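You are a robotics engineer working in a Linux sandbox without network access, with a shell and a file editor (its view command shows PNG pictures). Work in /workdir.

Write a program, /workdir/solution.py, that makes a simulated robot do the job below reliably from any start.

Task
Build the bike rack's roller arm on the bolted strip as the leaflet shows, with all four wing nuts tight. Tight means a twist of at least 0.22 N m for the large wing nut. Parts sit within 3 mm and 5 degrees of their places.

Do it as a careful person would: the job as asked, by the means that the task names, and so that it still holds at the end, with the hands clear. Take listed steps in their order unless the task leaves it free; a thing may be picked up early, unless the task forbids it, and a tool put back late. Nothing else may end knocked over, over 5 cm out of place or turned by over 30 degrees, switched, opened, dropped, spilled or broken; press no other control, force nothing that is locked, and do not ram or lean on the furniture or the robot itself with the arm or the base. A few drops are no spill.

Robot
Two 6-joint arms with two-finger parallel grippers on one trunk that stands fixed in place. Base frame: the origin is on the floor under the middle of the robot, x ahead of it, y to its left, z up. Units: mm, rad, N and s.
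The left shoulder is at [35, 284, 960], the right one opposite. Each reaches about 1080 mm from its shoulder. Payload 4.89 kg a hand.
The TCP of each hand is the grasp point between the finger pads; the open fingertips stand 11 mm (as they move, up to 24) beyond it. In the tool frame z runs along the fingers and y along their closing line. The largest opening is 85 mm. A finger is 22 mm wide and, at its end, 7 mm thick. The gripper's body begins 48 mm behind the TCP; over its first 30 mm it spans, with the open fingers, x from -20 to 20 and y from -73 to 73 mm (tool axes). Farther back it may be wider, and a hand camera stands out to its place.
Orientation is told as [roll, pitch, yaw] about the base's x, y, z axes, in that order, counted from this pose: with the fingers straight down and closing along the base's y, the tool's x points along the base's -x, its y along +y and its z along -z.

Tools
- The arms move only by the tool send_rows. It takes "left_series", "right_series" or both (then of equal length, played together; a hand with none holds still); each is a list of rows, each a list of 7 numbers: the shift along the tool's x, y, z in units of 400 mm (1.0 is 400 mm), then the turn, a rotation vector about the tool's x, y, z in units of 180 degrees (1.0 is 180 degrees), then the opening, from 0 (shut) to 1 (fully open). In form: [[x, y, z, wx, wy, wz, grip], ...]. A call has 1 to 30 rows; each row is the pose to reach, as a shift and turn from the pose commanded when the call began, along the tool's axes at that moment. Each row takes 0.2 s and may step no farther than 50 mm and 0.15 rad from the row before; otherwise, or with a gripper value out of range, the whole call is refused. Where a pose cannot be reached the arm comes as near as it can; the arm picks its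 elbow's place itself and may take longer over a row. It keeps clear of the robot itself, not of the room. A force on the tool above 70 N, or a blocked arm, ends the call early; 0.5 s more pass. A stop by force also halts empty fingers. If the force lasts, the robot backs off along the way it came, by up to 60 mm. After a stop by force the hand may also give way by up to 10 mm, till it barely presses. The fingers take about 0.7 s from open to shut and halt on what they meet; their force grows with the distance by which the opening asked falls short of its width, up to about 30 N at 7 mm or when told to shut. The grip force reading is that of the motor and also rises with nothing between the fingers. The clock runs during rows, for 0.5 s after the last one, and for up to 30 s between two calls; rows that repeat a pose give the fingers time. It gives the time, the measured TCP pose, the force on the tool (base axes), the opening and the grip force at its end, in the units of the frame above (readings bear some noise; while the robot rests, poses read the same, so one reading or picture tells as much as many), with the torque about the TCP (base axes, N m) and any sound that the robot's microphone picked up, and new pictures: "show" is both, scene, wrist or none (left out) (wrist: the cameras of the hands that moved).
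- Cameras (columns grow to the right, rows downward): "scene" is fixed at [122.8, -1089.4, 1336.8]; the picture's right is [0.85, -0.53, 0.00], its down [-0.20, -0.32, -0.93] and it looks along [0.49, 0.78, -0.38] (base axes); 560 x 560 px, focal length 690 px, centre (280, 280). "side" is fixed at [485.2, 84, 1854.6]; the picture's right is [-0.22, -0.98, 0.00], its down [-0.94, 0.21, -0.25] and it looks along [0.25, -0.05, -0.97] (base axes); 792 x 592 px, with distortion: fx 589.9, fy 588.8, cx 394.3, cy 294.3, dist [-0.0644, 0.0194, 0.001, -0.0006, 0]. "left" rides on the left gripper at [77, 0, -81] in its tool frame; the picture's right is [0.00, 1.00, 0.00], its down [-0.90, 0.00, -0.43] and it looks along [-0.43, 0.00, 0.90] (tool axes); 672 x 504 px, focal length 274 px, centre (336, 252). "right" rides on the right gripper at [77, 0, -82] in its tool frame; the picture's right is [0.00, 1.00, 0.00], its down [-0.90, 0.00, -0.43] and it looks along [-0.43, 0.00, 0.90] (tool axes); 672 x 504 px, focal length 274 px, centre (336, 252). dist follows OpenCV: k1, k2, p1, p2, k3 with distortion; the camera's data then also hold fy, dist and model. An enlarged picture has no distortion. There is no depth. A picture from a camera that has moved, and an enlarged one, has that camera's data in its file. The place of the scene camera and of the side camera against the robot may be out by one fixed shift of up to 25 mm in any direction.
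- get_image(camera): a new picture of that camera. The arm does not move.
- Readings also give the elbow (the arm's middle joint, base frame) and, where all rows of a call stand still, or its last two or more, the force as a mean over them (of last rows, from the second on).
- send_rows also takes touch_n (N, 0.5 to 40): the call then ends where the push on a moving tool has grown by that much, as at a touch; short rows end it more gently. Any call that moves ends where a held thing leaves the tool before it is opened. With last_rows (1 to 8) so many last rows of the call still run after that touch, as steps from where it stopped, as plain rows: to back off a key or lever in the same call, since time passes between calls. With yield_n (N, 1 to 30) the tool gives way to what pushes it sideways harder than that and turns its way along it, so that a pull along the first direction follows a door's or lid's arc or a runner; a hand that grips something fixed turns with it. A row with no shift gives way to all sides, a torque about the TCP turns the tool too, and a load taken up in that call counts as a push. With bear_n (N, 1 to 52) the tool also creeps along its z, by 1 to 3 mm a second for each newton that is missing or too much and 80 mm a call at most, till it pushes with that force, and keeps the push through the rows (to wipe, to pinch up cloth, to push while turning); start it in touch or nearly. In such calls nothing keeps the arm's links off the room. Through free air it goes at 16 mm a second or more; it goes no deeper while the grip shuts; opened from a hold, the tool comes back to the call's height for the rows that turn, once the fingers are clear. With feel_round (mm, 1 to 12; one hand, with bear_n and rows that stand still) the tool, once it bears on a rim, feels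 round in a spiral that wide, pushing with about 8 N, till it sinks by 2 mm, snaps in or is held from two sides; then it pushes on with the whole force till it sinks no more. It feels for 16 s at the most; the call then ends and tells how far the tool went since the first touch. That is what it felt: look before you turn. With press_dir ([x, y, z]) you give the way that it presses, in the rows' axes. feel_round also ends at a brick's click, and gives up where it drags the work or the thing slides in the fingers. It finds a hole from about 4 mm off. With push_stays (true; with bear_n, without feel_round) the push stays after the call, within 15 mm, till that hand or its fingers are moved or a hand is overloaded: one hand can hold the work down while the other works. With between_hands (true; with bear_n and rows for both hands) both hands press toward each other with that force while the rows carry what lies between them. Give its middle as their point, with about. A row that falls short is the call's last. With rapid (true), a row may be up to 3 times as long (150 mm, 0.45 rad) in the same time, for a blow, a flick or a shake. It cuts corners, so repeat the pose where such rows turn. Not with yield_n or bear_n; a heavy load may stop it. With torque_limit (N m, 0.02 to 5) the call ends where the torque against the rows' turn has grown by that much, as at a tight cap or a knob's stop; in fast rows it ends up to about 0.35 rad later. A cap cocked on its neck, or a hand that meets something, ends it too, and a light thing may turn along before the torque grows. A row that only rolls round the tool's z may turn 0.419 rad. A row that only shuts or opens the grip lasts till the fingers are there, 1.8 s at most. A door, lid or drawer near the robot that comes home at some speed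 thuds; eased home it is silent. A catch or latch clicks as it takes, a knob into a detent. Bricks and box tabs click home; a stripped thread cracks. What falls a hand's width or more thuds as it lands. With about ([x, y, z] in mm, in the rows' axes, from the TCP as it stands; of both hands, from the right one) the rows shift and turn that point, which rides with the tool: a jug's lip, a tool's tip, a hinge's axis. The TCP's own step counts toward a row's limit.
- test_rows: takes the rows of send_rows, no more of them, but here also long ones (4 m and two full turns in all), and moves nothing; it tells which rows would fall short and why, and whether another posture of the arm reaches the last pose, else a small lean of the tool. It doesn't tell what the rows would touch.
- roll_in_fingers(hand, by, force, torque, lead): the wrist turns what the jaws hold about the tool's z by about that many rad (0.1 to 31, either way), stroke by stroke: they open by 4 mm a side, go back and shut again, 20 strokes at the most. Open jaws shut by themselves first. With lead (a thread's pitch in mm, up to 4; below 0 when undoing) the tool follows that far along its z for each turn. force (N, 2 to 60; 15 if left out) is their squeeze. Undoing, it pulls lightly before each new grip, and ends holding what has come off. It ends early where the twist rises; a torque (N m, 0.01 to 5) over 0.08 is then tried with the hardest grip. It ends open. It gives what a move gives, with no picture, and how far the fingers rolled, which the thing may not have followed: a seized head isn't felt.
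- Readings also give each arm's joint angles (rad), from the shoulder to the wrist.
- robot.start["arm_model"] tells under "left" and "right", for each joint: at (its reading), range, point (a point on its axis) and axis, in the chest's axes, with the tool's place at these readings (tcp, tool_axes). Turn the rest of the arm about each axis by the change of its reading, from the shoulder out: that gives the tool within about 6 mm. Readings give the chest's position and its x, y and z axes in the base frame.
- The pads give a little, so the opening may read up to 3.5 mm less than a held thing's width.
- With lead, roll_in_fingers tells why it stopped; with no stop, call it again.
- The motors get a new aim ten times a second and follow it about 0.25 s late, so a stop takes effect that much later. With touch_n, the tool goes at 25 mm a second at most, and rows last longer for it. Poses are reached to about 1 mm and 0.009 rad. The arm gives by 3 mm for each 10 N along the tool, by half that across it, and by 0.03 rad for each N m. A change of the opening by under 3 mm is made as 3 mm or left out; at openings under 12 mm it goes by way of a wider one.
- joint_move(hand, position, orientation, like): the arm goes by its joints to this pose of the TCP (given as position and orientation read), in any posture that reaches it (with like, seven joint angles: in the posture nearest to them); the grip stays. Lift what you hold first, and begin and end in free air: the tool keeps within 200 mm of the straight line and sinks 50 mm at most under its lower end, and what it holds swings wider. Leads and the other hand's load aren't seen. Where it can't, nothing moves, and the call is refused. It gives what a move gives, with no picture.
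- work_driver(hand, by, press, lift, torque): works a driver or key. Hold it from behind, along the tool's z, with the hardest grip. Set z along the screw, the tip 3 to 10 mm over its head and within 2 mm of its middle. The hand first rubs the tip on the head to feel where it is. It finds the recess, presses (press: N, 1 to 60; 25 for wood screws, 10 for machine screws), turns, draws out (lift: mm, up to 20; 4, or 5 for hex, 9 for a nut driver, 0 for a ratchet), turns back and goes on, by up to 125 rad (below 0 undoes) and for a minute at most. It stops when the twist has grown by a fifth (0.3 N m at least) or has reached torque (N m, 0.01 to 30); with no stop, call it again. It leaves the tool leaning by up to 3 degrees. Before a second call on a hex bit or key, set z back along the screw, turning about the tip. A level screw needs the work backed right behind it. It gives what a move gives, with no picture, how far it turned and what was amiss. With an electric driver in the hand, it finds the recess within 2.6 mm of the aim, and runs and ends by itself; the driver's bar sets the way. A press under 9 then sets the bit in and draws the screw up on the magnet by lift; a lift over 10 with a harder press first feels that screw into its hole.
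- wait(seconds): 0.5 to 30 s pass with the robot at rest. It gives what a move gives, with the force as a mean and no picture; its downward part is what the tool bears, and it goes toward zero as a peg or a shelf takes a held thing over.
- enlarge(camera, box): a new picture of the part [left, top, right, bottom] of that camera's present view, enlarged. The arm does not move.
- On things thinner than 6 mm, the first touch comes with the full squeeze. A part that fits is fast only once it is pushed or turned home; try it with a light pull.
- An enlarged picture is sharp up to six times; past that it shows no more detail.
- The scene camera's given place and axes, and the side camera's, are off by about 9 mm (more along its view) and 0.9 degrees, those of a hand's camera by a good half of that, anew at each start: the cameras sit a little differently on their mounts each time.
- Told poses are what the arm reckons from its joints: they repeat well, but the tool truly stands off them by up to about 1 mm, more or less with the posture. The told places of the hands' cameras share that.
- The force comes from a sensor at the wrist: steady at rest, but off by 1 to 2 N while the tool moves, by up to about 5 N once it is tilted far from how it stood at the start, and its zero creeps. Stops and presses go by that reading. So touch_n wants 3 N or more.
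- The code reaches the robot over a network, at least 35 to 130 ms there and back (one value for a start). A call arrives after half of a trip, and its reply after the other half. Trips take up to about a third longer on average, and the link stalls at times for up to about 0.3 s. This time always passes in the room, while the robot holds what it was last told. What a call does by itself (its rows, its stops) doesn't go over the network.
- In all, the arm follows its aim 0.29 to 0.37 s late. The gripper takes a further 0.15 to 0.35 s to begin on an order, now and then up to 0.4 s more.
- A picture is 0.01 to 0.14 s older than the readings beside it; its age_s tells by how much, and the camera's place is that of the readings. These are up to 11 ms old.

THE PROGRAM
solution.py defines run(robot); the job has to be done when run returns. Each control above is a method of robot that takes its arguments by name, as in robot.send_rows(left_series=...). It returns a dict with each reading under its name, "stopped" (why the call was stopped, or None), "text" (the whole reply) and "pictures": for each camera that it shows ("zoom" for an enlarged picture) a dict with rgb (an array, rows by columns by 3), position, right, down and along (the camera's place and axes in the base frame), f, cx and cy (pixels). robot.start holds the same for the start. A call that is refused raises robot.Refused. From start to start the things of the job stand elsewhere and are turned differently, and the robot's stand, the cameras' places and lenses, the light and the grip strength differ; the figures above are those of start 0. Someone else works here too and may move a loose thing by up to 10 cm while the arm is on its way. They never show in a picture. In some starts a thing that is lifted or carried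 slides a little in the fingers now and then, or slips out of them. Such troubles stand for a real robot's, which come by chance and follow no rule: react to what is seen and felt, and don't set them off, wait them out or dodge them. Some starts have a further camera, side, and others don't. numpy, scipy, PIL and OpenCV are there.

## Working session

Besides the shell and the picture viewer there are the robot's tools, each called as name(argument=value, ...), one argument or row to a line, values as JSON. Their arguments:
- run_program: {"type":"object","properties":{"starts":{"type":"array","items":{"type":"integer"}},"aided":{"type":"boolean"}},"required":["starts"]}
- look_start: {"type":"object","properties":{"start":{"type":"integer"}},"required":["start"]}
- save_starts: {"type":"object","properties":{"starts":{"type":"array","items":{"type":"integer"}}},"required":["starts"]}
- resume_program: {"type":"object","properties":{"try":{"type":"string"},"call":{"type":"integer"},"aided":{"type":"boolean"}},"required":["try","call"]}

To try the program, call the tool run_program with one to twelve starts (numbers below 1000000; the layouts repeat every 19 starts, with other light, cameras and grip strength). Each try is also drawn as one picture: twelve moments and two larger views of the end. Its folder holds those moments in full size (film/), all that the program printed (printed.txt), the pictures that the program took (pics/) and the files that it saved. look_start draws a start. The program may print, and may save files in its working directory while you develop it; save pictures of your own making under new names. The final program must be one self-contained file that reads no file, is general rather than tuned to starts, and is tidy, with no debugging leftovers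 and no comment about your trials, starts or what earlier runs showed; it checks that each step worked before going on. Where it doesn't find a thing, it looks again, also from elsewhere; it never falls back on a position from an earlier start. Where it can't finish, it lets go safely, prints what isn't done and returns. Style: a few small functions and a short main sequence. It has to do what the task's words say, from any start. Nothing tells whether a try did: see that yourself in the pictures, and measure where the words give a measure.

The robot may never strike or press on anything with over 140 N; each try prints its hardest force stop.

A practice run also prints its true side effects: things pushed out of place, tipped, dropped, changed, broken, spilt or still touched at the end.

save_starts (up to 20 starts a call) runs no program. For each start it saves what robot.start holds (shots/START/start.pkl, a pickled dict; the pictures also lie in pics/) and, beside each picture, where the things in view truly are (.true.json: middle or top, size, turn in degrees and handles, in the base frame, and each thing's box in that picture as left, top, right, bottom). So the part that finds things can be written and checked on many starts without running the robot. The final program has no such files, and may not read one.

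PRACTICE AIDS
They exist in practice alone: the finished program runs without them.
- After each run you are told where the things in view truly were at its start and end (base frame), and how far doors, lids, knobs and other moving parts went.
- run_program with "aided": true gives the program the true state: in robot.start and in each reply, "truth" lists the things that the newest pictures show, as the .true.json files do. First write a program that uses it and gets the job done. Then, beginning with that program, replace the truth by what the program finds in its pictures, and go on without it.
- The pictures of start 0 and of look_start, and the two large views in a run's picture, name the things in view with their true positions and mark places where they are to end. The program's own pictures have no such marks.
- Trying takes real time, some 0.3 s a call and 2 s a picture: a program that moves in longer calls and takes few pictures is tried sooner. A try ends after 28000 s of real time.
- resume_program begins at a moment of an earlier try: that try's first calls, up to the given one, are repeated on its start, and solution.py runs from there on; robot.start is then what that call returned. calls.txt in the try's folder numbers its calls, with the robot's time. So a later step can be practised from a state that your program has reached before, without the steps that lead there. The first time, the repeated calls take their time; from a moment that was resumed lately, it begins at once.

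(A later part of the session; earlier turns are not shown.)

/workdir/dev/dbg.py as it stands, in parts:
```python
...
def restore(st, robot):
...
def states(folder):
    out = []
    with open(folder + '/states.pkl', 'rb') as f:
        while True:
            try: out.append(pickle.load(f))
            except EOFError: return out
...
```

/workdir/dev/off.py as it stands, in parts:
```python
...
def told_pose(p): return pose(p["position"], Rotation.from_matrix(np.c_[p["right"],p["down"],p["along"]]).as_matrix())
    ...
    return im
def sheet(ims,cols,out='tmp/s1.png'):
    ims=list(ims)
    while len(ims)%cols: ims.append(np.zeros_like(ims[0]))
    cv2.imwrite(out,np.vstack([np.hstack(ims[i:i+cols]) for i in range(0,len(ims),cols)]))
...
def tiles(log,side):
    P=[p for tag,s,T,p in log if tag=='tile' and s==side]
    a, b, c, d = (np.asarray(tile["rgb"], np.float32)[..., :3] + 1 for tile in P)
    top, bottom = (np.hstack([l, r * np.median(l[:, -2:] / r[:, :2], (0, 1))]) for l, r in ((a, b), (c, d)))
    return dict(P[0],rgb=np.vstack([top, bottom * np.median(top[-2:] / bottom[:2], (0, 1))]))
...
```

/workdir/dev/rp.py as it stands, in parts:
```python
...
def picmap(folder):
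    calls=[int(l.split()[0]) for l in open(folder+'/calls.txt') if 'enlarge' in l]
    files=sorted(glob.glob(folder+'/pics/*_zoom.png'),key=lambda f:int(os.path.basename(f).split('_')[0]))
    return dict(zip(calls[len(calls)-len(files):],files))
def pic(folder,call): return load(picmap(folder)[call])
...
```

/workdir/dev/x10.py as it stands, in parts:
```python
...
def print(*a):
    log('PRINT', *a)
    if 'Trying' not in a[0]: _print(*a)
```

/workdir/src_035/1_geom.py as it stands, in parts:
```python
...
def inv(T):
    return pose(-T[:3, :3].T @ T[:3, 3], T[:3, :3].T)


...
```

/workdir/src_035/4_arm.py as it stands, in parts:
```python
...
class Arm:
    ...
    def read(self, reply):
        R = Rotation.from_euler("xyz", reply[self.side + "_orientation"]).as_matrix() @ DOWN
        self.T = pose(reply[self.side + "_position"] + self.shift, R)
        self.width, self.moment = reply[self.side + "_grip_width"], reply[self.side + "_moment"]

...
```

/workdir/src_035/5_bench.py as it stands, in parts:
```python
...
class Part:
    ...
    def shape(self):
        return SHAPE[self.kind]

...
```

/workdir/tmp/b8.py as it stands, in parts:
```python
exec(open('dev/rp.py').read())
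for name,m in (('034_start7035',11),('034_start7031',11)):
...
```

run_program(
  starts=[195,196,197,198,199,200,201,202,203,204,205,206],
)

```text
start 195: the program ran to its end; ended at 1411 s after 626 calls; force stops 0; side effects: none; picture: runs/035_start195/film.png
truly, at the start (base frame, mm): tyre flange middle [499.0, 384.0, 756.0], turned 123.0 degrees; tyre flange middle [528.0, 81.0, 756.0], turned -171.0 degrees; oiled roller middle [649.0, 167.0, 782.0], turned 37.0 degrees; tyre flange middle [674.0, 358.0, 756.0], turned -166.0 degrees; tyre flange middle [523.0, 284.0, 756.0], turned 11.0 degrees; oiled roller middle [614.0, 98.0, 782.0], turned 26.0 degrees; short spacer middle [510.0, -184.0, 767.0], turned -59.0 degrees; short spacer middle [801.0, -414.0, 767.0], turned -45.0 degrees; short spacer middle [523.0, -476.0, 767.0], turned 87.0 degrees; short spacer middle [587.0, -492.0, 767.0], turned 56.0 degrees; tyre fork middle [742.0, 265.0, 771.0], turned -90.0 degrees; cover strip middle [770.0, -65.0, 771.0], turned -90.0 degrees; wide washer middle [670.0, -300.0, 765.0], turned -90.0 degrees; wide washer middle [670.0, -355.0, 765.0], turned -90.0 degrees; wide washer middle [670.0, -410.0, 765.0], turned -90.0 degrees; wide washer middle [670.0, -465.0, 765.0], turned -90.0 degrees
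truly, at the end (base frame, mm): tyre flange middle [670.0, -205.0, 839.0], turned 80.0 degrees; tyre flange middle [671.0, 78.0, 771.0], turned -150.0 degrees; oiled roller middle [669.0, -206.0, 805.0], turned 31.0 degrees; tyre flange middle [670.0, 77.0, 839.0], turned -170.0 degrees; tyre flange middle [669.0, -206.0, 771.0], turned 21.0 degrees; oiled roller middle [671.0, 77.0, 805.0], turned 21.0 degrees; short spacer middle [670.0, -19.0, 782.0], turned -47.0 degrees; short spacer middle [670.0, -109.0, 782.0], turned -45.0 degrees; short spacer middle [670.0, -109.0, 828.0], turned 90.0 degrees; short spacer middle [670.0, -19.0, 828.0], turned 135.0 degrees; tyre fork middle [637.0, -63.0, 805.0], turned -90.0 degrees; cover strip middle [670.0, -64.0, 851.0], turned -90.0 degrees; wide washer middle [671.0, 77.0, 860.0], turned -179.0 degrees; wide washer middle [670.0, -20.0, 860.0], turned -78.0 degrees; wide washer middle [670.0, -109.0, 860.0], turned -58.0 degrees; wide washer middle [670.0, -206.0, 860.0], turned -97.0 degrees
Trying again: the flange is not where it was.
The roller arm is built and its wing nuts are tight.

start 196: the program ran to its end; ended at 1488 s after 652 calls; force stops 0; side effects: none; picture: runs/035_start196/film.png
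truly, at the start (base frame, mm): tyre flange middle [614.0, 268.0, 756.0], turned 29.0 degrees; tyre flange middle [490.0, 370.0, 756.0], turned 34.0 degrees; oiled roller middle [602.0, 45.0, 782.0], turned 135.0 degrees; tyre flange middle [738.0, 386.0, 756.0], turned -147.0 degrees; tyre flange middle [491.0, 243.0, 756.0], turned 53.0 degrees; oiled roller middle [546.0, 100.0, 782.0], turned -90.0 degrees; short spacer middle [557.0, -253.0, 767.0], turned 151.0 degrees; short spacer middle [755.0, -419.0, 767.0], turned -90.0 degrees; short spacer middle [755.0, -357.0, 767.0], turned -90.0 degrees; short spacer middle [747.0, -511.0, 767.0], turned 85.0 degrees; tyre fork middle [742.0, 265.0, 771.0], turned -90.0 degrees; cover strip middle [770.0, -65.0, 771.0], turned -90.0 degrees; wide washer middle [670.0, -300.0, 765.0], turned -90.0 degrees; wide washer middle [670.0, -355.0, 765.0], turned -90.0 degrees; wide washer middle [670.0, -410.0, 765.0], turned -90.0 degrees; wide washer middle [670.0, -465.0, 765.0], turned -90.0 degrees
truly, at the end (base frame, mm): tyre flange middle [670.0, 77.0, 771.0], turned 13.0 degrees; tyre flange middle [670.0, -206.0, 839.0], turned -11.0 degrees; oiled roller middle [672.0, 77.0, 805.0], turned 139.0 degrees; tyre flange middle [671.0, 77.0, 839.0], turned -176.0 degrees; tyre flange middle [670.0, -206.0, 771.0], turned -1.0 degrees; oiled roller middle [671.0, -206.0, 805.0], turned -116.0 degrees; short spacer middle [671.0, -19.0, 782.0], turned 179.0 degrees; short spacer middle [671.0, -20.0, 828.0], turned -45.0 degrees; short spacer middle [670.0, -110.0, 782.0], turned -46.0 degrees; short spacer middle [670.0, -109.0, 828.0], turned 90.0 degrees; tyre fork middle [638.0, -65.0, 805.0], turned -90.0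 degrees; cover strip middle [669.0, -65.0, 851.0], turned -90.0 degrees; wide washer middle [671.0, 77.0, 860.0], turned 177.0 degrees; wide washer middle [670.0, -20.0, 860.0], turned -93.0 degrees; wide washer middle [670.0, -110.0, 860.0], turned -73.0 degrees; wide washer middle [670.0, -206.0, 860.0], turned -59.0 degrees
Trying again: the nut left the fingers.
The roller arm is built and its wing nuts are tight.

start 197: the program ran to its end; ended at 1442 s after 638 calls; force stops 0; side effects: none; picture: runs/035_start197/film.png
truly, at the start (base frame, mm): tyre flange middle [693.0, 453.0, 753.0], turned -172.0 degrees; tyre flange middle [809.0, 374.0, 756.0], turned -73.0 degrees; oiled roller middle [876.0, 198.0, 782.0], turned 96.0 degrees; tyre flange middle [765.0, 289.0, 756.0], turned -46.0 degrees; tyre flange middle [676.0, 104.0, 756.0], turned -136.0 degrees; oiled roller middle [694.0, 222.0, 782.0], turned -145.0 degrees; short spacer middle [905.0, -245.0, 767.0], turned -90.0 degrees; short spacer middle [894.0, -370.0, 767.0], turned -113.0 degrees; short spacer middle [752.0, -313.0, 767.0], turned -88.0 degrees; short spacer middle [932.0, -307.0, 767.0], turned 52.0 degrees; tyre fork middle [892.0, 315.0, 771.0], turned -90.0 degrees; cover strip middle [920.0, -15.0, 771.0], turned -90.0 degrees; wide washer middle [820.0, -250.0, 765.0], turned -90.0 degrees; wide washer middle [820.0, -305.0, 765.0], turned -90.0 degrees; wide washer middle [820.0, -360.0, 765.0], turned -90.0 degrees; wide washer middle [820.0, -415.0, 765.0], turned -90.0 degrees
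truly, at the end (base frame, mm): tyre flange middle [820.0, -156.0, 839.0], turned 90.0 degrees; tyre flange middle [820.0, 127.0, 839.0], turned -101.0 degrees; oiled roller middle [822.0, 127.0, 805.0], turned 85.0 degrees; tyre flange middle [820.0, -156.0, 771.0], turned 120.0 degrees; tyre flange middle [820.0, 127.0, 771.0], turned -127.0 degrees; oiled roller middle [820.0, -155.0, 805.0], turned -155.0 degrees; short spacer middle [820.0, 31.0, 782.0], turned -90.0 degrees; short spacer middle [820.0, -59.0, 828.0], turned -90.0 degrees; short spacer middle [820.0, -60.0, 782.0], turned -90.0 degrees; short spacer middle [820.0, 31.0, 828.0], turned 45.0 degrees; tyre fork middle [786.0, -14.0, 805.0], turned -90.0 degrees; cover strip middle [819.0, -13.0, 851.0], turned -90.0 degrees; wide washer middle [820.0, 127.0, 860.0], turned -89.0 degrees; wide washer middle [820.0, 31.0, 860.0], turned -109.0 degrees; wide washer middle [819.0, -60.0, 860.0], turned -76.0 degrees; wide washer middle [819.0, -156.0, 860.0], turned -94.0 degrees
Trying again: the flange left the fingers.
The roller arm is built and its wing nuts are tight.

start 198: the program ran to its end; ended at 1430 s after 632 calls; force stops 0; side effects: none; picture: runs/035_start198/film.png
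truly, at the start (base frame, mm): tyre flange middle [896.0, 478.0, 756.0], turned 92.0 degrees; tyre flange middle [813.0, 449.0, 756.0], turned 134.0 degrees; oiled roller middle [769.0, 207.0, 782.0], turned 1.0 degrees; tyre flange middle [663.0, 293.0, 756.0], turned -113.0 degrees; tyre flange middle [758.0, 356.0, 756.0], turned -76.0 degrees; oiled roller middle [730.0, 143.0, 782.0], turned 100.0 degrees; short spacer middle [731.0, -153.0, 767.0], turned 152.0 degrees; short spacer middle [669.0, -377.0, 767.0], turned -109.0 degrees; short spacer middle [738.0, -250.0, 767.0], turned -56.0 degrees; short spacer middle [896.0, -251.0, 767.0], turned -15.0 degrees; tyre fork middle [892.0, 365.0, 771.0], turned -90.0 degrees; cover strip middle [920.0, 35.0, 771.0], turned -90.0 degrees; wide washer middle [820.0, -200.0, 765.0], turned -90.0 degrees; wide washer middle [820.0, -255.0, 765.0], turned -90.0 degrees; wide washer middle [820.0, -310.0, 765.0], turned -90.0 degrees; wide washer middle [820.0, -365.0, 765.0], turned -90.0 degrees
truly, at the end (base frame, mm): tyre flange middle [819.0, -106.0, 839.0], turned -136.0 degrees; tyre flange middle [821.0, 177.0, 839.0], turned 116.0 degrees; oiled roller middle [822.0, 177.0, 805.0], turned -1.0 degrees; tyre flange middle [820.0, -107.0, 771.0], turned -69.0 degrees; tyre flange middle [821.0, 177.0, 771.0], turned -102.0 degrees; oiled roller middle [820.0, -106.0, 805.0], turned 86.0 degrees; short spacer middle [820.0, 80.0, 782.0], turned 180.0 degrees; short spacer middle [820.0, -10.0, 828.0], turned -91.0 degrees; short spacer middle [821.0, 80.0, 828.0], turned -136.0 degrees; short spacer middle [820.0, -9.0, 782.0], turned 2.0 degrees; tyre fork middle [787.0, 36.0, 805.0], turned -91.0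 degrees; cover strip middle [819.0, 36.0, 851.0], turned 90.0 degrees; wide washer middle [820.0, 176.0, 860.0], turned -91.0 degrees; wide washer middle [820.0, 80.0, 860.0], turned 178.0 degrees; wide washer middle [820.0, -10.0, 860.0], turned -72.0 degrees; wide washer middle [819.0, -106.0, 860.0], turned -95.0 degrees
The roller arm is built and its wing nuts are tight.

start 199: the program ran to its end; ended at 1908 s after 969 calls; force stops 1, the hardest at 70 N; side effects: none; picture: runs/035_start199/film.png
truly, at the start (base frame, mm): tyre flange middle [586.0, 315.0, 756.0], turned -100.0 degrees; tyre flange middle [699.0, 316.0, 756.0], turned -99.0 degrees; oiled roller middle [602.0, 43.0, 782.0], turned -103.0 degrees; tyre flange middle [555.0, -50.0, 756.0], turned 126.0 degrees; tyre flange middle [538.0, 37.0, 756.0], turned -81.0 degrees; oiled roller middle [766.0, 98.0, 782.0], turned 153.0 degrees; short spacer middle [522.0, -290.0, 763.0], turned 7.0 degrees; short spacer middle [559.0, -470.0, 767.0], turned -12.0 degrees; short spacer middle [841.0, -421.0, 767.0], turned -69.0 degrees; short spacer middle [852.0, -515.0, 767.0], turned 155.0 degrees; tyre fork middle [792.0, 215.0, 771.0], turned -90.0 degrees; cover strip middle [820.0, -115.0, 771.0], turned -90.0 degrees; wide washer middle [720.0, -350.0, 765.0], turned -90.0 degrees; wide washer middle [720.0, -405.0, 765.0], turned -90.0 degrees; wide washer middle [720.0, -460.0, 765.0], turned -90.0 degrees; wide washer middle [720.0, -515.0, 765.0], turned -90.0 degrees
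truly, at the end (base frame, mm): tyre flange middle [720.0, -256.0, 839.0], turned -142.0 degrees; tyre flange middle [721.0, 26.0, 839.0], turned -115.0 degrees; oiled roller middle [721.0, -257.0, 805.0], turned -140.0 degrees; tyre flange middle [720.0, 27.0, 771.0], turned 127.0 degrees; tyre flange middle [720.0, -257.0, 771.0], turned -122.0 degrees; oiled roller middle [722.0, 27.0, 805.0], turned 148.0 degrees; short spacer middle [720.0, -160.0, 828.0], turned 45.0 degrees; short spacer middle [720.0, -160.0, 782.0], turned -2.0 degrees; short spacer middle [720.0, -70.0, 782.0], turned -45.0 degrees; short spacer middle [721.0, -70.0, 828.0], turned 180.0 degrees; tyre fork middle [686.0, -115.0, 805.0], turned -90.0 degrees; cover strip middle [721.0, -115.0, 851.0], turned -90.0 degrees; wide washer middle [721.0, 27.0, 860.0], turned -133.0 degrees; wide washer middle [720.0, -69.0, 860.0], turned -74.0 degrees; wide washer middle [720.0, -160.0, 860.0], turned -73.0 degrees; wide washer middle [720.0, -256.0, 860.0], turned -91.0 degrees
Trying again: the fingers missed the nut.
Trying again: the fingers missed the nut.
Not done: no nut could be put on. Still to do: nut.

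start 200: the program ran to its end; ended at 1852 s after 708 calls; force stops 0; side effects: none; picture: runs/035_start200/film.png
truly, at the start (base frame, mm): tyre flange middle [751.0, 414.0, 756.0], turned -117.0 degrees; tyre flange middle [920.0, 433.0, 756.0], turned 150.0 degrees; oiled roller middle [795.0, 64.0, 782.0], turned 36.0 degrees; tyre flange middle [706.0, 310.0, 756.0], turned 18.0 degrees; tyre flange middle [838.0, 292.0, 756.0], turned 25.0 degrees; oiled roller middle [737.0, 185.0, 782.0], turned -96.0 degrees; short spacer middle [918.0, -246.0, 767.0], turned -108.0 degrees; short spacer middle [918.0, -366.0, 767.0], turned -17.0 degrees; short spacer middle [992.0, -293.0, 767.0], turned -78.0 degrees; short spacer middle [955.0, -431.0, 767.0], turned -90.0 degrees; tyre fork middle [942.0, 315.0, 771.0], turned -90.0 degrees; cover strip middle [970.0, -15.0, 771.0], turned -90.0 degrees; wide washer middle [870.0, -250.0, 765.0], turned -90.0 degrees; wide washer middle [870.0, -305.0, 765.0], turned -90.0 degrees; wide washer middle [870.0, -360.0, 765.0], turned -90.0 degrees; wide washer middle [870.0, -415.0, 765.0], turned -90.0 degrees
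truly, at the end (base frame, mm): tyre flange middle [870.0, -156.0, 839.0], turned -14.0 degrees; tyre flange middle [871.0, 127.0, 839.0], turned 122.0 degrees; oiled roller middle [872.0, 127.0, 805.0], turned 34.0 degrees; tyre flange middle [870.0, -156.0, 771.0], turned 94.0 degrees; tyre flange middle [870.0, 127.0, 771.0], turned 15.0 degrees; oiled roller middle [871.0, -156.0, 805.0], turned -111.0 degrees; short spacer middle [871.0, 31.0, 782.0], turned 134.0 degrees; short spacer middle [870.0, -59.0, 782.0], turned -1.0 degrees; short spacer middle [871.0, 30.0, 828.0], turned -91.0 degrees; short spacer middle [870.0, -60.0, 828.0], turned -90.0 degrees; tyre fork middle [837.0, -14.0, 805.0], turned -90.0 degrees; cover strip middle [869.0, -15.0, 851.0], turned -90.0 degrees; wide washer middle [870.0, 126.0, 860.0], turned 179.0 degrees; wide washer middle [871.0, 30.0, 860.0], turned 176.0 degrees; wide washer middle [869.0, -59.0, 860.0], turned -77.0 degrees; wide washer middle [869.0, -156.0, 860.0], turned -90.0 degrees
Trying again: the nut left the fingers.
Trying again: the nut left the fingers.
The roller arm is built and its wing nuts are tight.

start 201: the program ran to its end; ended at 1501 s after 654 calls; force stops 0; side effects: none; picture: runs/035_start201/film.png
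truly, at the start (base frame, mm): tyre flange middle [613.0, 221.0, 756.0], turned 168.0 degrees; tyre flange middle [730.0, 447.0, 756.0], turned -114.0 degrees; oiled roller middle [640.0, 87.0, 782.0], turned -87.0 degrees; tyre flange middle [603.0, 434.0, 756.0], turned -169.0 degrees; tyre flange middle [702.0, 338.0, 756.0], turned 145.0 degrees; oiled roller middle [792.0, 210.0, 782.0], turned 47.0 degrees; short spacer middle [652.0, -153.0, 767.0], turned -172.0 degrees; short spacer middle [701.0, -387.0, 767.0], turned 3.0 degrees; short spacer middle [828.0, -391.0, 767.0], turned 21.0 degrees; short spacer middle [837.0, -453.0, 767.0], turned 150.0 degrees; tyre fork middle [842.0, 315.0, 771.0], turned -90.0 degrees; cover strip middle [870.0, -15.0, 771.0], turned -90.0 degrees; wide washer middle [770.0, -250.0, 765.0], turned -90.0 degrees; wide washer middle [770.0, -305.0, 765.0], turned -90.0 degrees; wide washer middle [770.0, -360.0, 765.0], turned -90.0 degrees; wide washer middle [770.0, -415.0, 765.0], turned -90.0 degrees
truly, at the end (base frame, mm): tyre flange middle [769.0, -157.0, 771.0], turned 110.0 degrees; tyre flange middle [770.0, -157.0, 839.0], turned 149.0 degrees; oiled roller middle [770.0, -157.0, 805.0], turned -91.0 degrees; tyre flange middle [771.0, 126.0, 839.0], turned 163.0 degrees; tyre flange middle [770.0, 126.0, 771.0], turned 127.0 degrees; oiled roller middle [772.0, 126.0, 805.0], turned 34.0 degrees; short spacer middle [770.0, 30.0, 782.0], turned -135.0 degrees; short spacer middle [770.0, -61.0, 782.0], turned 0.0 degrees; short spacer middle [770.0, 30.0, 828.0], turned 134.0 degrees; short spacer middle [770.0, -60.0, 828.0], turned 179.0 degrees; tyre fork middle [736.0, -15.0, 805.0], turned -90.0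 degrees; cover strip middle [771.0, -16.0, 851.0], turned -90.0 degrees; wide washer middle [771.0, 126.0, 860.0], turned -105.0 degrees; wide washer middle [771.0, 30.0, 860.0], turned -90.0 degrees; wide washer middle [770.0, -60.0, 860.0], turned -75.0 degrees; wide washer middle [770.0, -156.0, 860.0], turned -93.0 degrees
Trying again: the fingers missed the flange.
Trying again: the flange is not where it was.
Trying again: the fingers missed the nut.
The roller arm is built and its wing nuts are tight.

start 202: the program ran to its end; ended at 1381 s after 612 calls; force stops 0; side effects: none; picture: runs/035_start202/film.png
truly, at the start (base frame, mm): tyre flange middle [589.0, 382.0, 756.0], turned -146.0 degrees; tyre flange middle [759.0, 380.0, 756.0], turned 89.0 degrees; oiled roller middle [665.0, 150.0, 782.0], turned 88.0 degrees; tyre flange middle [634.0, 230.0, 756.0], turned 29.0 degrees; tyre flange middle [744.0, 301.0, 756.0], turned 18.0 degrees; oiled roller middle [713.0, 37.0, 782.0], turned 156.0 degrees; short spacer middle [599.0, -489.0, 767.0], turned -71.0 degrees; short spacer middle [855.0, -419.0, 767.0], turned -90.0 degrees; short spacer middle [660.0, -463.0, 767.0], turned -18.0 degrees; short spacer middle [875.0, -502.0, 767.0], turned 77.0 degrees; tyre fork middle [842.0, 265.0, 771.0], turned -90.0 degrees; cover strip middle [870.0, -65.0, 771.0], turned -90.0 degrees; wide washer middle [770.0, -300.0, 765.0], turned -90.0 degrees; wide washer middle [770.0, -355.0, 765.0], turned -90.0 degrees; wide washer middle [770.0, -410.0, 765.0], turned -90.0 degrees; wide washer middle [770.0, -465.0, 765.0], turned -90.0 degrees
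truly, at the end (base frame, mm): tyre flange middle [769.0, -205.0, 839.0], turned -57.0 degrees; tyre flange middle [771.0, 78.0, 839.0], turned 62.0 degrees; oiled roller middle [771.0, -206.0, 805.0], turned 157.0 degrees; tyre flange middle [771.0, 78.0, 771.0], turned 31.0 degrees; tyre flange middle [770.0, -206.0, 771.0], turned 120.0 degrees; oiled roller middle [771.0, 77.0, 805.0], turned 164.0 degrees; short spacer middle [770.0, -110.0, 828.0], turned -45.0 degrees; short spacer middle [770.0, -18.0, 782.0], turned -90.0 degrees; short spacer middle [771.0, -109.0, 782.0], turned 0.0 degrees; short spacer middle [770.0, -18.0, 828.0], turned 90.0 degrees; tyre fork middle [737.0, -64.0, 805.0], turned -90.0 degrees; cover strip middle [771.0, -64.0, 851.0], turned -90.0 degrees; wide washer middle [771.0, 77.0, 860.0], turned 178.0 degrees; wide washer middle [770.0, -20.0, 860.0], turned -94.0 degrees; wide washer middle [770.0, -109.0, 860.0], turned -76.0 degrees; wide washer middle [769.0, -205.0, 860.0], turned -90.0 degrees
Trying again: the roller is not where it was.
The roller arm is built and its wing nuts are tight.

start 203: the program ran to its end; ended at 1434 s after 628 calls; force stops 0; side effects: none; picture: runs/035_start203/film.png
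truly, at the start (base frame, mm): tyre flange middle [561.0, 48.0, 756.0], turned 111.0 degrees; tyre flange middle [714.0, 289.0, 756.0], turned 75.0 degrees; oiled roller middle [659.0, 175.0, 782.0], turned 126.0 degrees; tyre flange middle [556.0, 321.0, 756.0], turned 33.0 degrees; tyre flange middle [533.0, 143.0, 755.0], turned -171.0 degrees; oiled roller middle [794.0, 182.0, 782.0], turned 4.0 degrees; short spacer middle [805.0, -245.0, 767.0], turned -90.0 degrees; short spacer middle [622.0, -293.0, 767.0], turned 178.0 degrees; short spacer middle [790.0, -343.0, 767.0], turned -76.0 degrees; short spacer middle [656.0, -456.0, 767.0], turned -77.0 degrees; tyre fork middle [792.0, 315.0, 771.0], turned -90.0 degrees; cover strip middle [820.0, -15.0, 771.0], turned -90.0 degrees; wide washer middle [720.0, -250.0, 765.0], turned -90.0 degrees; wide washer middle [720.0, -305.0, 765.0], turned -90.0 degrees; wide washer middle [720.0, -360.0, 765.0], turned -90.0 degrees; wide washer middle [720.0, -415.0, 765.0], turned -90.0 degrees
truly, at the end (base frame, mm): tyre flange middle [720.0, -156.0, 771.0], turned 106.0 degrees; tyre flange middle [721.0, 128.0, 771.0], turned 59.0 degrees; oiled roller middle [720.0, 127.0, 805.0], turned 128.0 degrees; tyre flange middle [720.0, 127.0, 839.0], turned 18.0 degrees; tyre flange middle [719.0, -156.0, 839.0], turned 159.0 degrees; oiled roller middle [719.0, -157.0, 805.0], turned -9.0 degrees; short spacer middle [719.0, 31.0, 782.0], turned -47.0 degrees; short spacer middle [720.0, -59.0, 782.0], turned -180.0 degrees; short spacer middle [721.0, 31.0, 828.0], turned -46.0 degrees; short spacer middle [720.0, -59.0, 828.0], turned -45.0 degrees; tyre fork middle [687.0, -14.0, 805.0], turned -90.0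 degrees; cover strip middle [719.0, -15.0, 851.0], turned -90.0 degrees; wide washer middle [721.0, 127.0, 860.0], turned -145.0 degrees; wide washer middle [720.0, 30.0, 860.0], turned -94.0 degrees; wide washer middle [720.0, -59.0, 860.0], turned -70.0 degrees; wide washer middle [719.0, -156.0, 860.0], turned -92.0 degrees
Trying again: the spacer is not where it was.
The roller arm is built and its wing nuts are tight.

start 204: the program ran to its end; ended at 1361 s after 617 calls; force stops 0; side effects: none; picture: runs/035_start204/film.png
truly, at the start (base frame, mm): tyre flange middle [630.0, 303.0, 752.0], turned -70.0 degrees; tyre flange middle [724.0, 260.0, 756.0], turned -173.0 degrees; oiled roller middle [760.0, -86.0, 782.0], turned 53.0 degrees; tyre flange middle [654.0, -50.0, 756.0], turned 175.0 degrees; tyre flange middle [810.0, 131.0, 756.0], turned 89.0 degrees; oiled roller middle [717.0, 62.0, 782.0], turned -5.0 degrees; short spacer middle [968.0, -448.0, 763.0], turned -11.0 degrees; short spacer middle [800.0, -617.0, 767.0], turned -80.0 degrees; short spacer middle [905.0, -457.0, 767.0], turned -90.0 degrees; short spacer middle [869.0, -572.0, 767.0], turned -11.0 degrees; tyre fork middle [892.0, 165.0, 771.0], turned -90.0 degrees; cover strip middle [920.0, -165.0, 771.0], turned -90.0 degrees; wide washer middle [820.0, -400.0, 765.0], turned -90.0 degrees; wide washer middle [820.0, -455.0, 765.0], turned -90.0 degrees; wide washer middle [820.0, -510.0, 765.0], turned -90.0 degrees; wide washer middle [820.0, -565.0, 765.0], turned -90.0 degrees
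truly, at the end (base frame, mm): tyre flange middle [819.0, -306.0, 839.0], turned 11.0 degrees; tyre flange middle [820.0, -23.0, 839.0], turned 148.0 degrees; oiled roller middle [820.0, -24.0, 805.0], turned 52.0 degrees; tyre flange middle [819.0, -307.0, 771.0], turned 158.0 degrees; tyre flange middle [820.0, -23.0, 771.0], turned 92.0 degrees; oiled roller middle [820.0, -306.0, 805.0], turned -34.0 degrees; short spacer middle [821.0, -210.0, 828.0], turned 90.0 degrees; short spacer middle [821.0, -120.0, 828.0], turned -45.0 degrees; short spacer middle [821.0, -121.0, 782.0], turned -88.0 degrees; short spacer middle [821.0, -210.0, 782.0], turned 0.0 degrees; tyre fork middle [788.0, -165.0, 805.0], turned -90.0 degrees; cover strip middle [821.0, -166.0, 851.0], turned -90.0 degrees; wide washer middle [821.0, -24.0, 860.0], turned -177.0 degrees; wide washer middle [821.0, -120.0, 860.0], turned -73.0 degrees; wide washer middle [820.0, -210.0, 860.0], turned -74.0 degrees; wide washer middle [820.0, -306.0, 860.0], turned -88.0 degrees
Trying again: the flange is not where it was.
The roller arm is built and its wing nuts are tight.

start 205: the program ran to its end; ended at 1334 s after 611 calls; force stops 0; side effects: none; picture: runs/035_start205/film.png
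truly, at the start (base frame, mm): tyre flange middle [562.0, 423.0, 756.0], turned 30.0 degrees; tyre flange middle [680.0, 395.0, 756.0], turned -90.0 degrees; oiled roller middle [617.0, 214.0, 782.0], turned -49.0 degrees; tyre flange middle [556.0, 313.0, 756.0], turned -169.0 degrees; tyre flange middle [761.0, 429.0, 756.0], turned 1.0 degrees; oiled roller middle [653.0, 52.0, 782.0], turned 177.0 degrees; short spacer middle [570.0, -96.0, 767.0], turned 163.0 degrees; short spacer middle [810.0, -338.0, 767.0], turned 83.0 degrees; short spacer middle [653.0, -367.0, 767.0], turned 129.0 degrees; short spacer middle [829.0, -431.0, 767.0], turned 150.0 degrees; tyre fork middle [792.0, 315.0, 771.0], turned -90.0 degrees; cover strip middle [820.0, -15.0, 771.0], turned -90.0 degrees; wide washer middle [720.0, -250.0, 765.0], turned -90.0 degrees; wide washer middle [720.0, -305.0, 765.0], turned -90.0 degrees; wide washer middle [720.0, -360.0, 765.0], turned -90.0 degrees; wide washer middle [720.0, -415.0, 765.0], turned -90.0 degrees
truly, at the end (base frame, mm): tyre flange middle [719.0, -155.0, 839.0], turned 42.0 degrees; tyre flange middle [719.0, -156.0, 771.0], turned -136.0 degrees; oiled roller middle [720.0, -155.0, 805.0], turned -67.0 degrees; tyre flange middle [721.0, 127.0, 771.0], turned 173.0 degrees; tyre flange middle [721.0, 128.0, 839.0], turned -30.0 degrees; oiled roller middle [721.0, 128.0, 805.0], turned 174.0 degrees; short spacer middle [721.0, 30.0, 782.0], turned 178.0 degrees; short spacer middle [719.0, -59.0, 782.0], turned 90.0 degrees; short spacer middle [720.0, 32.0, 828.0], turned 180.0 degrees; short spacer middle [720.0, -59.0, 828.0], turned 180.0 degrees; tyre fork middle [688.0, -14.0, 805.0], turned -90.0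 degrees; cover strip middle [719.0, -13.0, 851.0], turned -90.0 degrees; wide washer middle [720.0, 127.0, 860.0], turned -178.0 degrees; wide washer middle [720.0, 31.0, 860.0], turned -77.0 degrees; wide washer middle [720.0, -59.0, 860.0], turned -57.0 degrees; wide washer middle [720.0, -155.0, 860.0], turned -94.0 degrees
The roller arm is built and its wing nuts are tight.

start 206: the program ran to its end; ended at 1368 s after 608 calls; force stops 0; side effects: none; picture: runs/035_start206/film.png
truly, at the start (base frame, mm): tyre flange middle [854.0, 329.0, 756.0], turned 53.0 degrees; tyre flange middle [699.0, 336.0, 756.0], turned -33.0 degrees; oiled roller middle [688.0, 63.0, 782.0], turned 136.0 degrees; tyre flange middle [680.0, 171.0, 756.0], turned 94.0 degrees; tyre flange middle [790.0, 172.0, 756.0], turned -109.0 degrees; oiled roller middle [729.0, 3.0, 782.0], turned -81.0 degrees; short spacer middle [672.0, -333.0, 767.0], turned 115.0 degrees; short spacer middle [905.0, -469.0, 767.0], turned -90.0 degrees; short spacer middle [871.0, -366.0, 767.0], turned 65.0 degrees; short spacer middle [770.0, -563.0, 767.0], turned 42.0 degrees; tyre fork middle [892.0, 215.0, 771.0], turned -90.0 degrees; cover strip middle [920.0, -115.0, 771.0], turned -90.0 degrees; wide washer middle [820.0, -350.0, 765.0], turned -90.0 degrees; wide washer middle [820.0, -405.0, 765.0], turned -90.0 degrees; wide washer middle [820.0, -460.0, 765.0], turned -90.0 degrees; wide washer middle [820.0, -515.0, 765.0], turned -90.0 degrees
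truly, at the end (base frame, mm): tyre flange middle [820.0, 26.0, 839.0], turned 40.0 degrees; tyre flange middle [819.0, -257.0, 839.0], turned 88.0 degrees; oiled roller middle [820.0, -257.0, 805.0], turned 107.0 degrees; tyre flange middle [820.0, -257.0, 771.0], turned 64.0 degrees; tyre flange middle [820.0, 26.0, 771.0], turned -105.0 degrees; oiled roller middle [821.0, 25.0, 805.0], turned -60.0 degrees; short spacer middle [821.0, -71.0, 782.0], turned 135.0 degrees; short spacer middle [820.0, -160.0, 782.0], turned -90.0 degrees; short spacer middle [820.0, -161.0, 828.0], turned 90.0 degrees; short spacer middle [820.0, -71.0, 828.0], turned 45.0 degrees; tyre fork middle [788.0, -115.0, 805.0], turned -90.0 degrees; cover strip middle [820.0, -116.0, 851.0], turned -90.0 degrees; wide washer middle [820.0, 26.0, 860.0], turned -150.0 degrees; wide washer middle [820.0, -71.0, 860.0], turned -92.0 degrees; wide washer middle [820.0, -161.0, 860.0], turned -73.0 degrees; wide washer middle [819.0, -257.0, 860.0], turned -93.0 degrees
Trying again: the spacer left the fingers.
The roller arm is built and its wing nuts are tight.
```

```bash
cd /workdir; ls runs/035_start199 runs/035_start199/film; sed -n '530,$p' runs/035_start199/calls.txt | cut -c1-170 | awk 'NR<=130'
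```

```text
runs/035_start199:
calls.txt
film
film.png
pics
printed.txt
solution.py

runs/035_start199/film:
00_0s.png
01_77s.png
02_116s.png
03_185s.png
04_303s.png
05_477s.png
06_659s.png
07_904s.png
08_1113s.png
09_1377s.png
10_1612s.png
11_1908s.png
530 1215.1 s send_rows
531 1220.1 s send_rows
532 1221.7 s send_rows
533 1222.9 s send_rows
534 1224.1 s send_rows
535 1225.2 s send_rows
536 1226.4 s send_rows
537 1227.6 s send_rows
538 1228.7 s send_rows
539 1229.9 s send_rows
540 1231.0 s send_rows
541 1232.0 s send_rows
542 1233.0 s send_rows
543 1233.9 s send_rows
544 1234.9 s send_rows
545 1235.8 s send_rows
546 1236.8 s send_rows
547 1237.8 s send_rows
548 1239.5 s send_rows
549 1244.8 s send_rows
550 1249.2 s send_rows
551 1250.4 s send_rows
552 1253.7 s send_rows
553 1253.8 s enlarge
554 1258.0 s send_rows
555 1258.1 s enlarge
556 1259.4 s send_rows
557 1260.6 s send_rows
558 1261.8 s send_rows
559 1263.3 s send_rows
560 1266.2 s send_rows
561 1266.3 s enlarge
562 1269.6 s send_rows
563 1271.4 s send_rows
564 1272.9 s send_rows
565 1273.1 s enlarge
566 1275.8 s send_rows
567 1281.4 s send_rows
568 1281.5 s enlarge
569 1286.0 s send_rows
570 1286.1 s enlarge
571 1287.4 s send_rows
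572 1288.6 s send_rows
573 1290.5 s send_rows
574 1291.9 s send_rows
575 1293.7 s send_rows
576 1298.5 s send_rows
577 1298.6 s enlarge
578 1298.8 s enlarge
579 1298.9 s enlarge
580 1299.1 s enlarge
581 1301.5 s send_rows
582 1305.7 s send_rows
583 1305.8 s enlarge
584 1308.6 s send_rows
585 1310.6 s send_rows
586 1310.7 s enlarge
587 1315.2 s send_rows
588 1315.4 s enlarge
589 1316.7 s send_rows
590 1317.9 s send_rows
591 1319.2 s send_rows
592 1321.4 s send_rows
593 1323.6 s send_rows
594 1329.9 s send_rows
595 1330.0 s enlarge
596 1333.7 s send_rows
597 1335.2 s send_rows
598 1336.8 s send_rows
599 1337.0 s enlarge
600 1339.1 s send_rows
601 1343.5 s send_rows
602 1343.6 s enlarge
603 1347.7 s send_rows
604 1347.9 s enlarge
605 1350.4 s send_rows
606 1352.2 s send_rows
607 1352.4 s enlarge
608 1355.9 s send_rows
609 1357.5 s send_rows
610 1359.1 s send_rows
611 1359.3 s enlarge
612 1361.3 s send_rows
613 1362.9 s send_rows
614 1363.0 s enlarge
615 1367.1 s send_rows
616 1367.3 s enlarge
617 1368.7 s send_rows
618 1369.9 s send_rows
619 1372.2 s send_rows
620 1373.9 s send_rows
621 1374.1 s enlarge
622 1377.0 s send_rows
623 1378.5 s send_rows
624 1380.1 s send_rows
625 1380.2 s enlarge
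626 1382.3 s send_rows
627 1384.0 s send_rows
628 1384.2 s enlarge
629 1388.2 s send_rows
630 1388.4 s enlarge
631 1390.7 s send_rows
632 1392.4 s send_rows
633 1392.5 s enlarge
634 1396.2 s send_rows
635 1398.0 s send_rows
636 1399.6 s send_rows
637 1399.7 s enlarge
638 1401.8 s send_rows
639 1403.3 s send_rows
640 1403.5 s enlarge
641 1407.6 s send_rows
642 1407.8 s enlarge
643 1409.1 s send_rows
644 1410.2 s send_rows
645 1411.4 s send_rows
646 1413.6 s send_rows
647 1415.2 s send_rows
648 1415.4 s enlarge
649 1419.0 s send_rows
650 1420.6 s send_rows
651 1422.1 s send_rows
652 1422.3 s enlarge
653 1424.3 s send_rows
654 1426.1 s send_rows
655 1426.3 s enlarge
656 1430.3 s send_rows
657 1430.5 s enlarge
658 1431.7 s send_rows
659 1432.9 s send_rows
```

View /workdir/runs/035_start199/film.png

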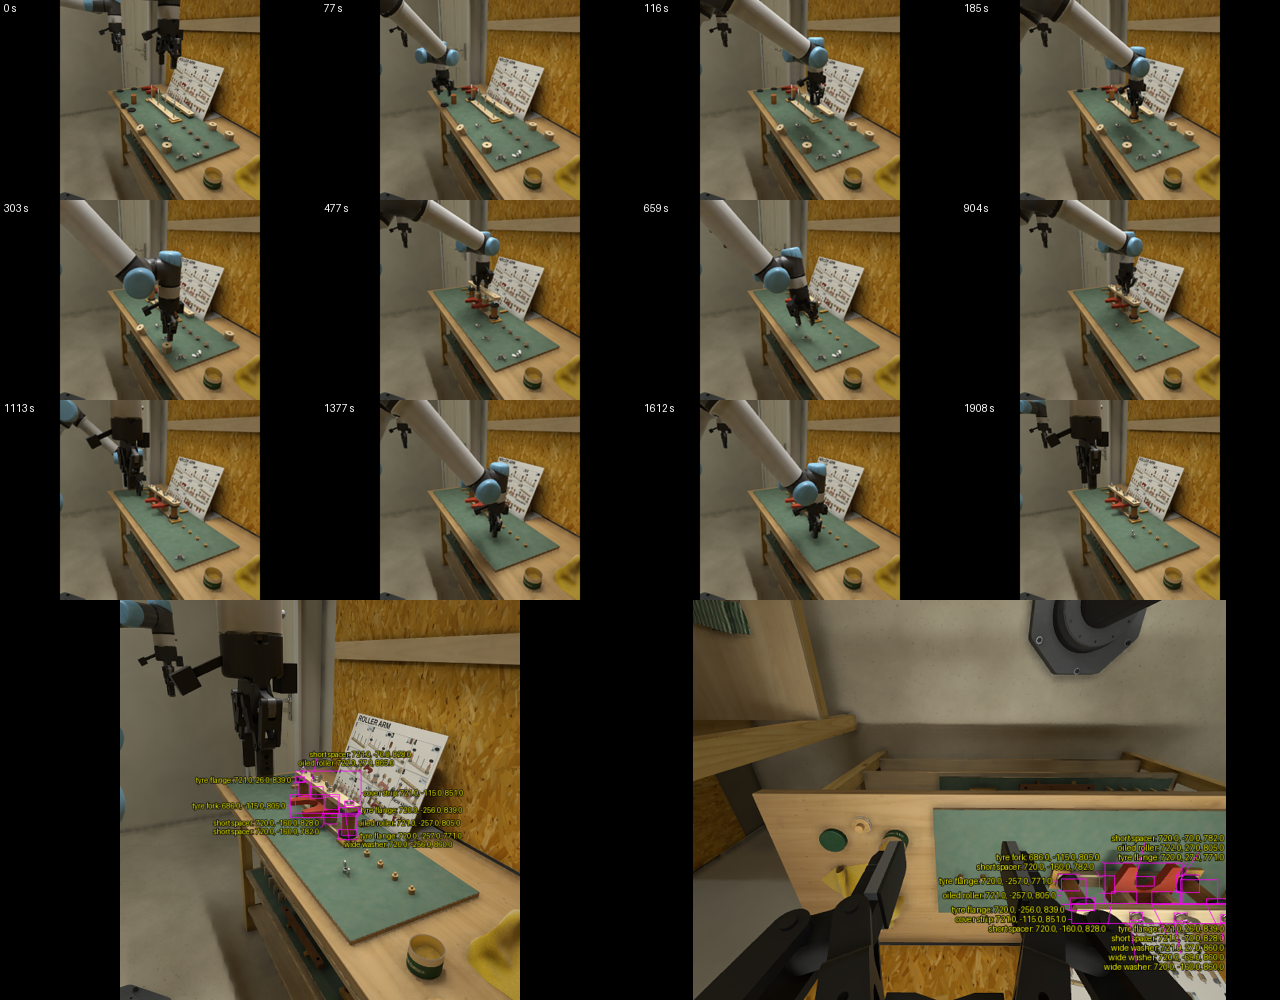

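```bash
cd /workdir && cat > tmp/m1.py <<'EOF'
exec(open('dev/rp.py').read())
import sys
folder='runs/'+sys.argv[1]; a,b=int(sys.argv[2]),int(sys.argv[3]); pm=picmap(folder)
calls=[c for c in sorted(pm) if a<=c<=b]; tiles=[]
for c in calls[:48]:
    im=cv2.imread(pm[c]); h,w=im.shape[:2]; k=196/max(h,w); im=cv2.resize(im,None,fx=k,fy=k,interpolation=cv2.INTER_AREA)
    t=np.zeros((200,200,3),np.uint8); t[:im.shape[0],:im.shape[1]]=im; cv2.putText(t,str(c),(3,14),0,0.5,(0,255,255),1); tiles.append(t)
while len(tiles)%8: tiles.append(np.zeros((200,200,3),np.uint8))
cv2.imwrite('tmp/s1.png',np.vstack([np.hstack(tiles[i:i+8]) for i in range(0,len(tiles),8)]))
EOF
OMP_NUM_THREADS=1 python3 tmp/m1.py 035_start199 550 690; cat runs/035_start199/printed.txt; grep -c . runs/035_start199/calls.txt; grep -v "send_rows$\|enlarge$" runs/035_start199/calls.txt | head
```

```text
Trying again: the fingers missed the nut.
Trying again: the fingers missed the nut.
Not done: no nut could be put on. Still to do: nut.
969
```

View /workdir/tmp/s1.png

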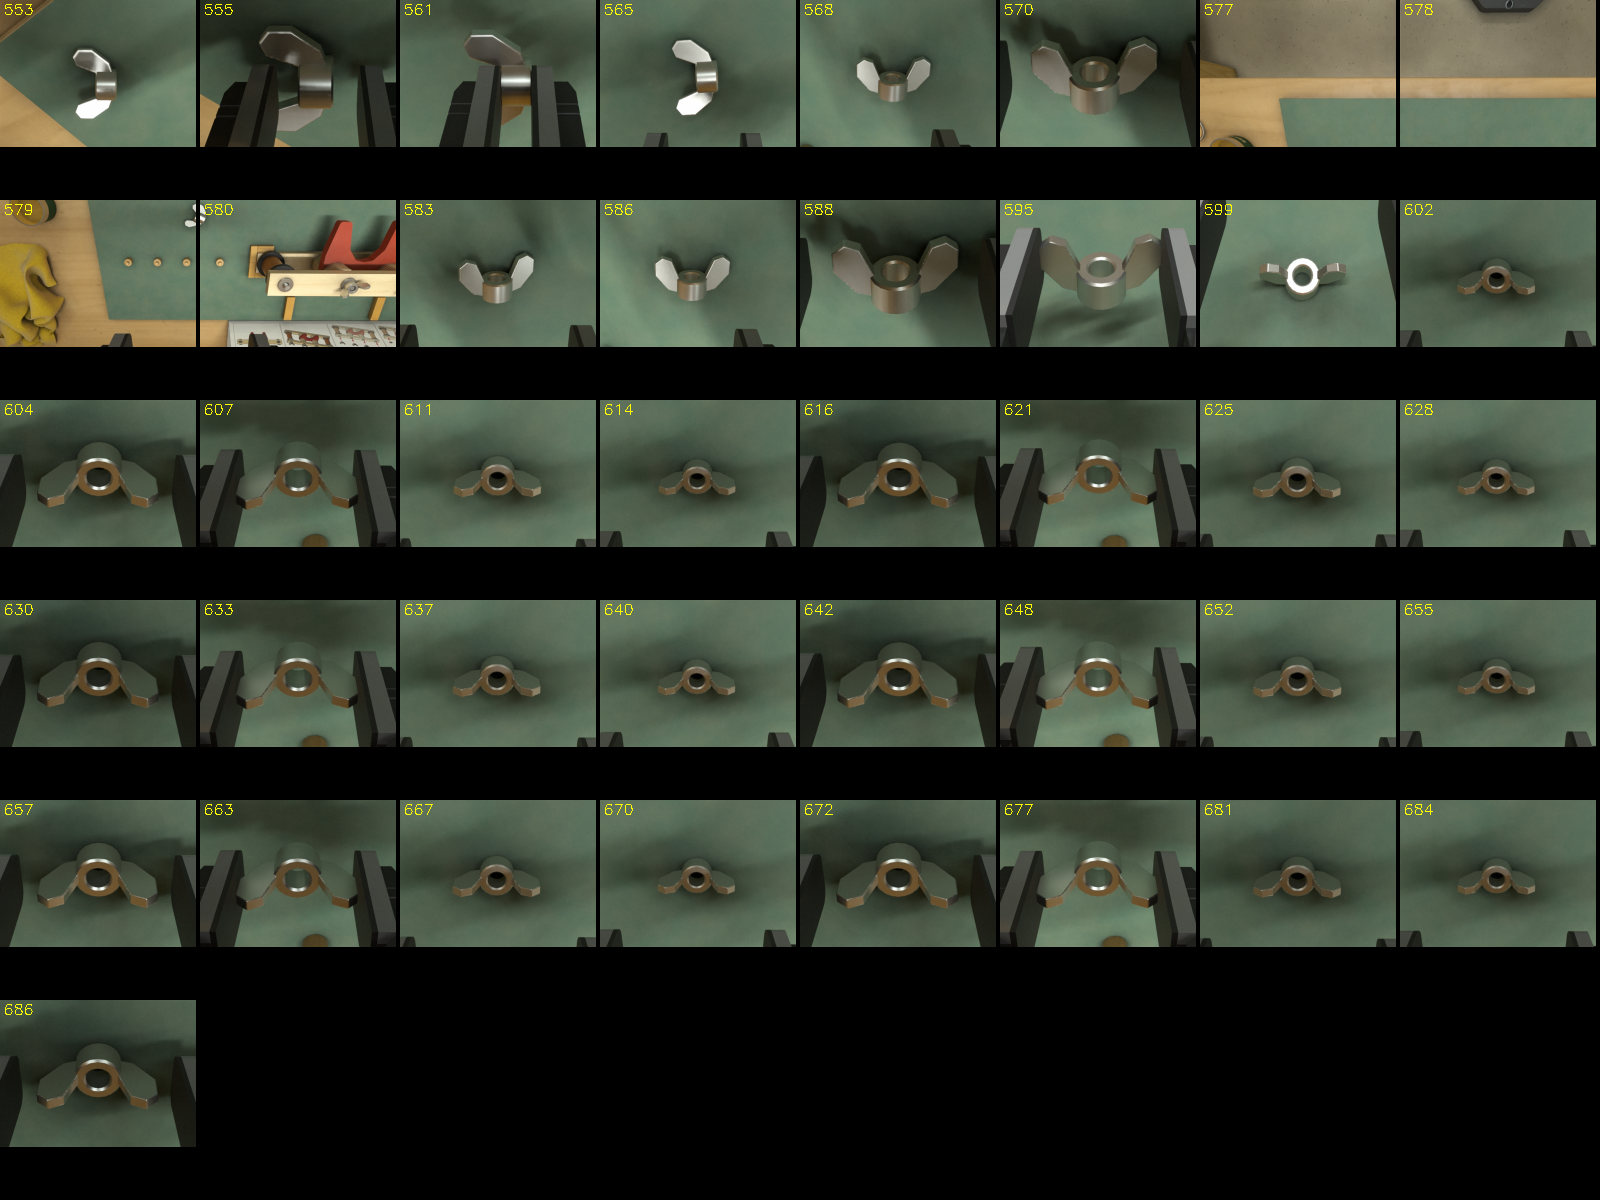

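```bash
cd /workdir && cat > tmp/m2.py <<'EOF'
exec(open('dev/rp.py').read())
folder='runs/035_start199'; pm=picmap(folder)
S=[s for s in states('runs/028_start180') if s['mounted']==19]; st=S[0]
b=restore(st,None); arm=b.arms[1]; print('frame',b.frame[:3,3], [p.kind for p in b.loose], len(b.clutter))
def tool(c): return told_pose(pic(folder,c))@inv(arm.eye)
for c in sorted(pm):
    if c>=550: 
        T=inv(b.frame)@tool(c)
        if T[2,3]<30: print(c,T[:3,3].round(),'y',T[:3,1].round(2),'z',T[:3,2].round(2))
EOF
OMP_NUM_THREADS=1 python3 tmp/m2.py; OMP_NUM_THREADS=1 python3 tmp/m1.py 035_start199 805 969; python3 - <<'EOF'
L=[l.split() for l in open('/workdir/runs/035_start199/calls.txt')]
print([ (l[0],l[1]) for i,l in enumerate(L) if i>3 and all(m[3]=='enlarge' for m in L[i-3:i+1])])
EOF
```

```text
frame [ 720.05 -115.24  751.83] ['nut'] 10
[('8', '8.8'), ('14', '18.1'), ('457', '1023.0'), ('580', '1299.1')]
```

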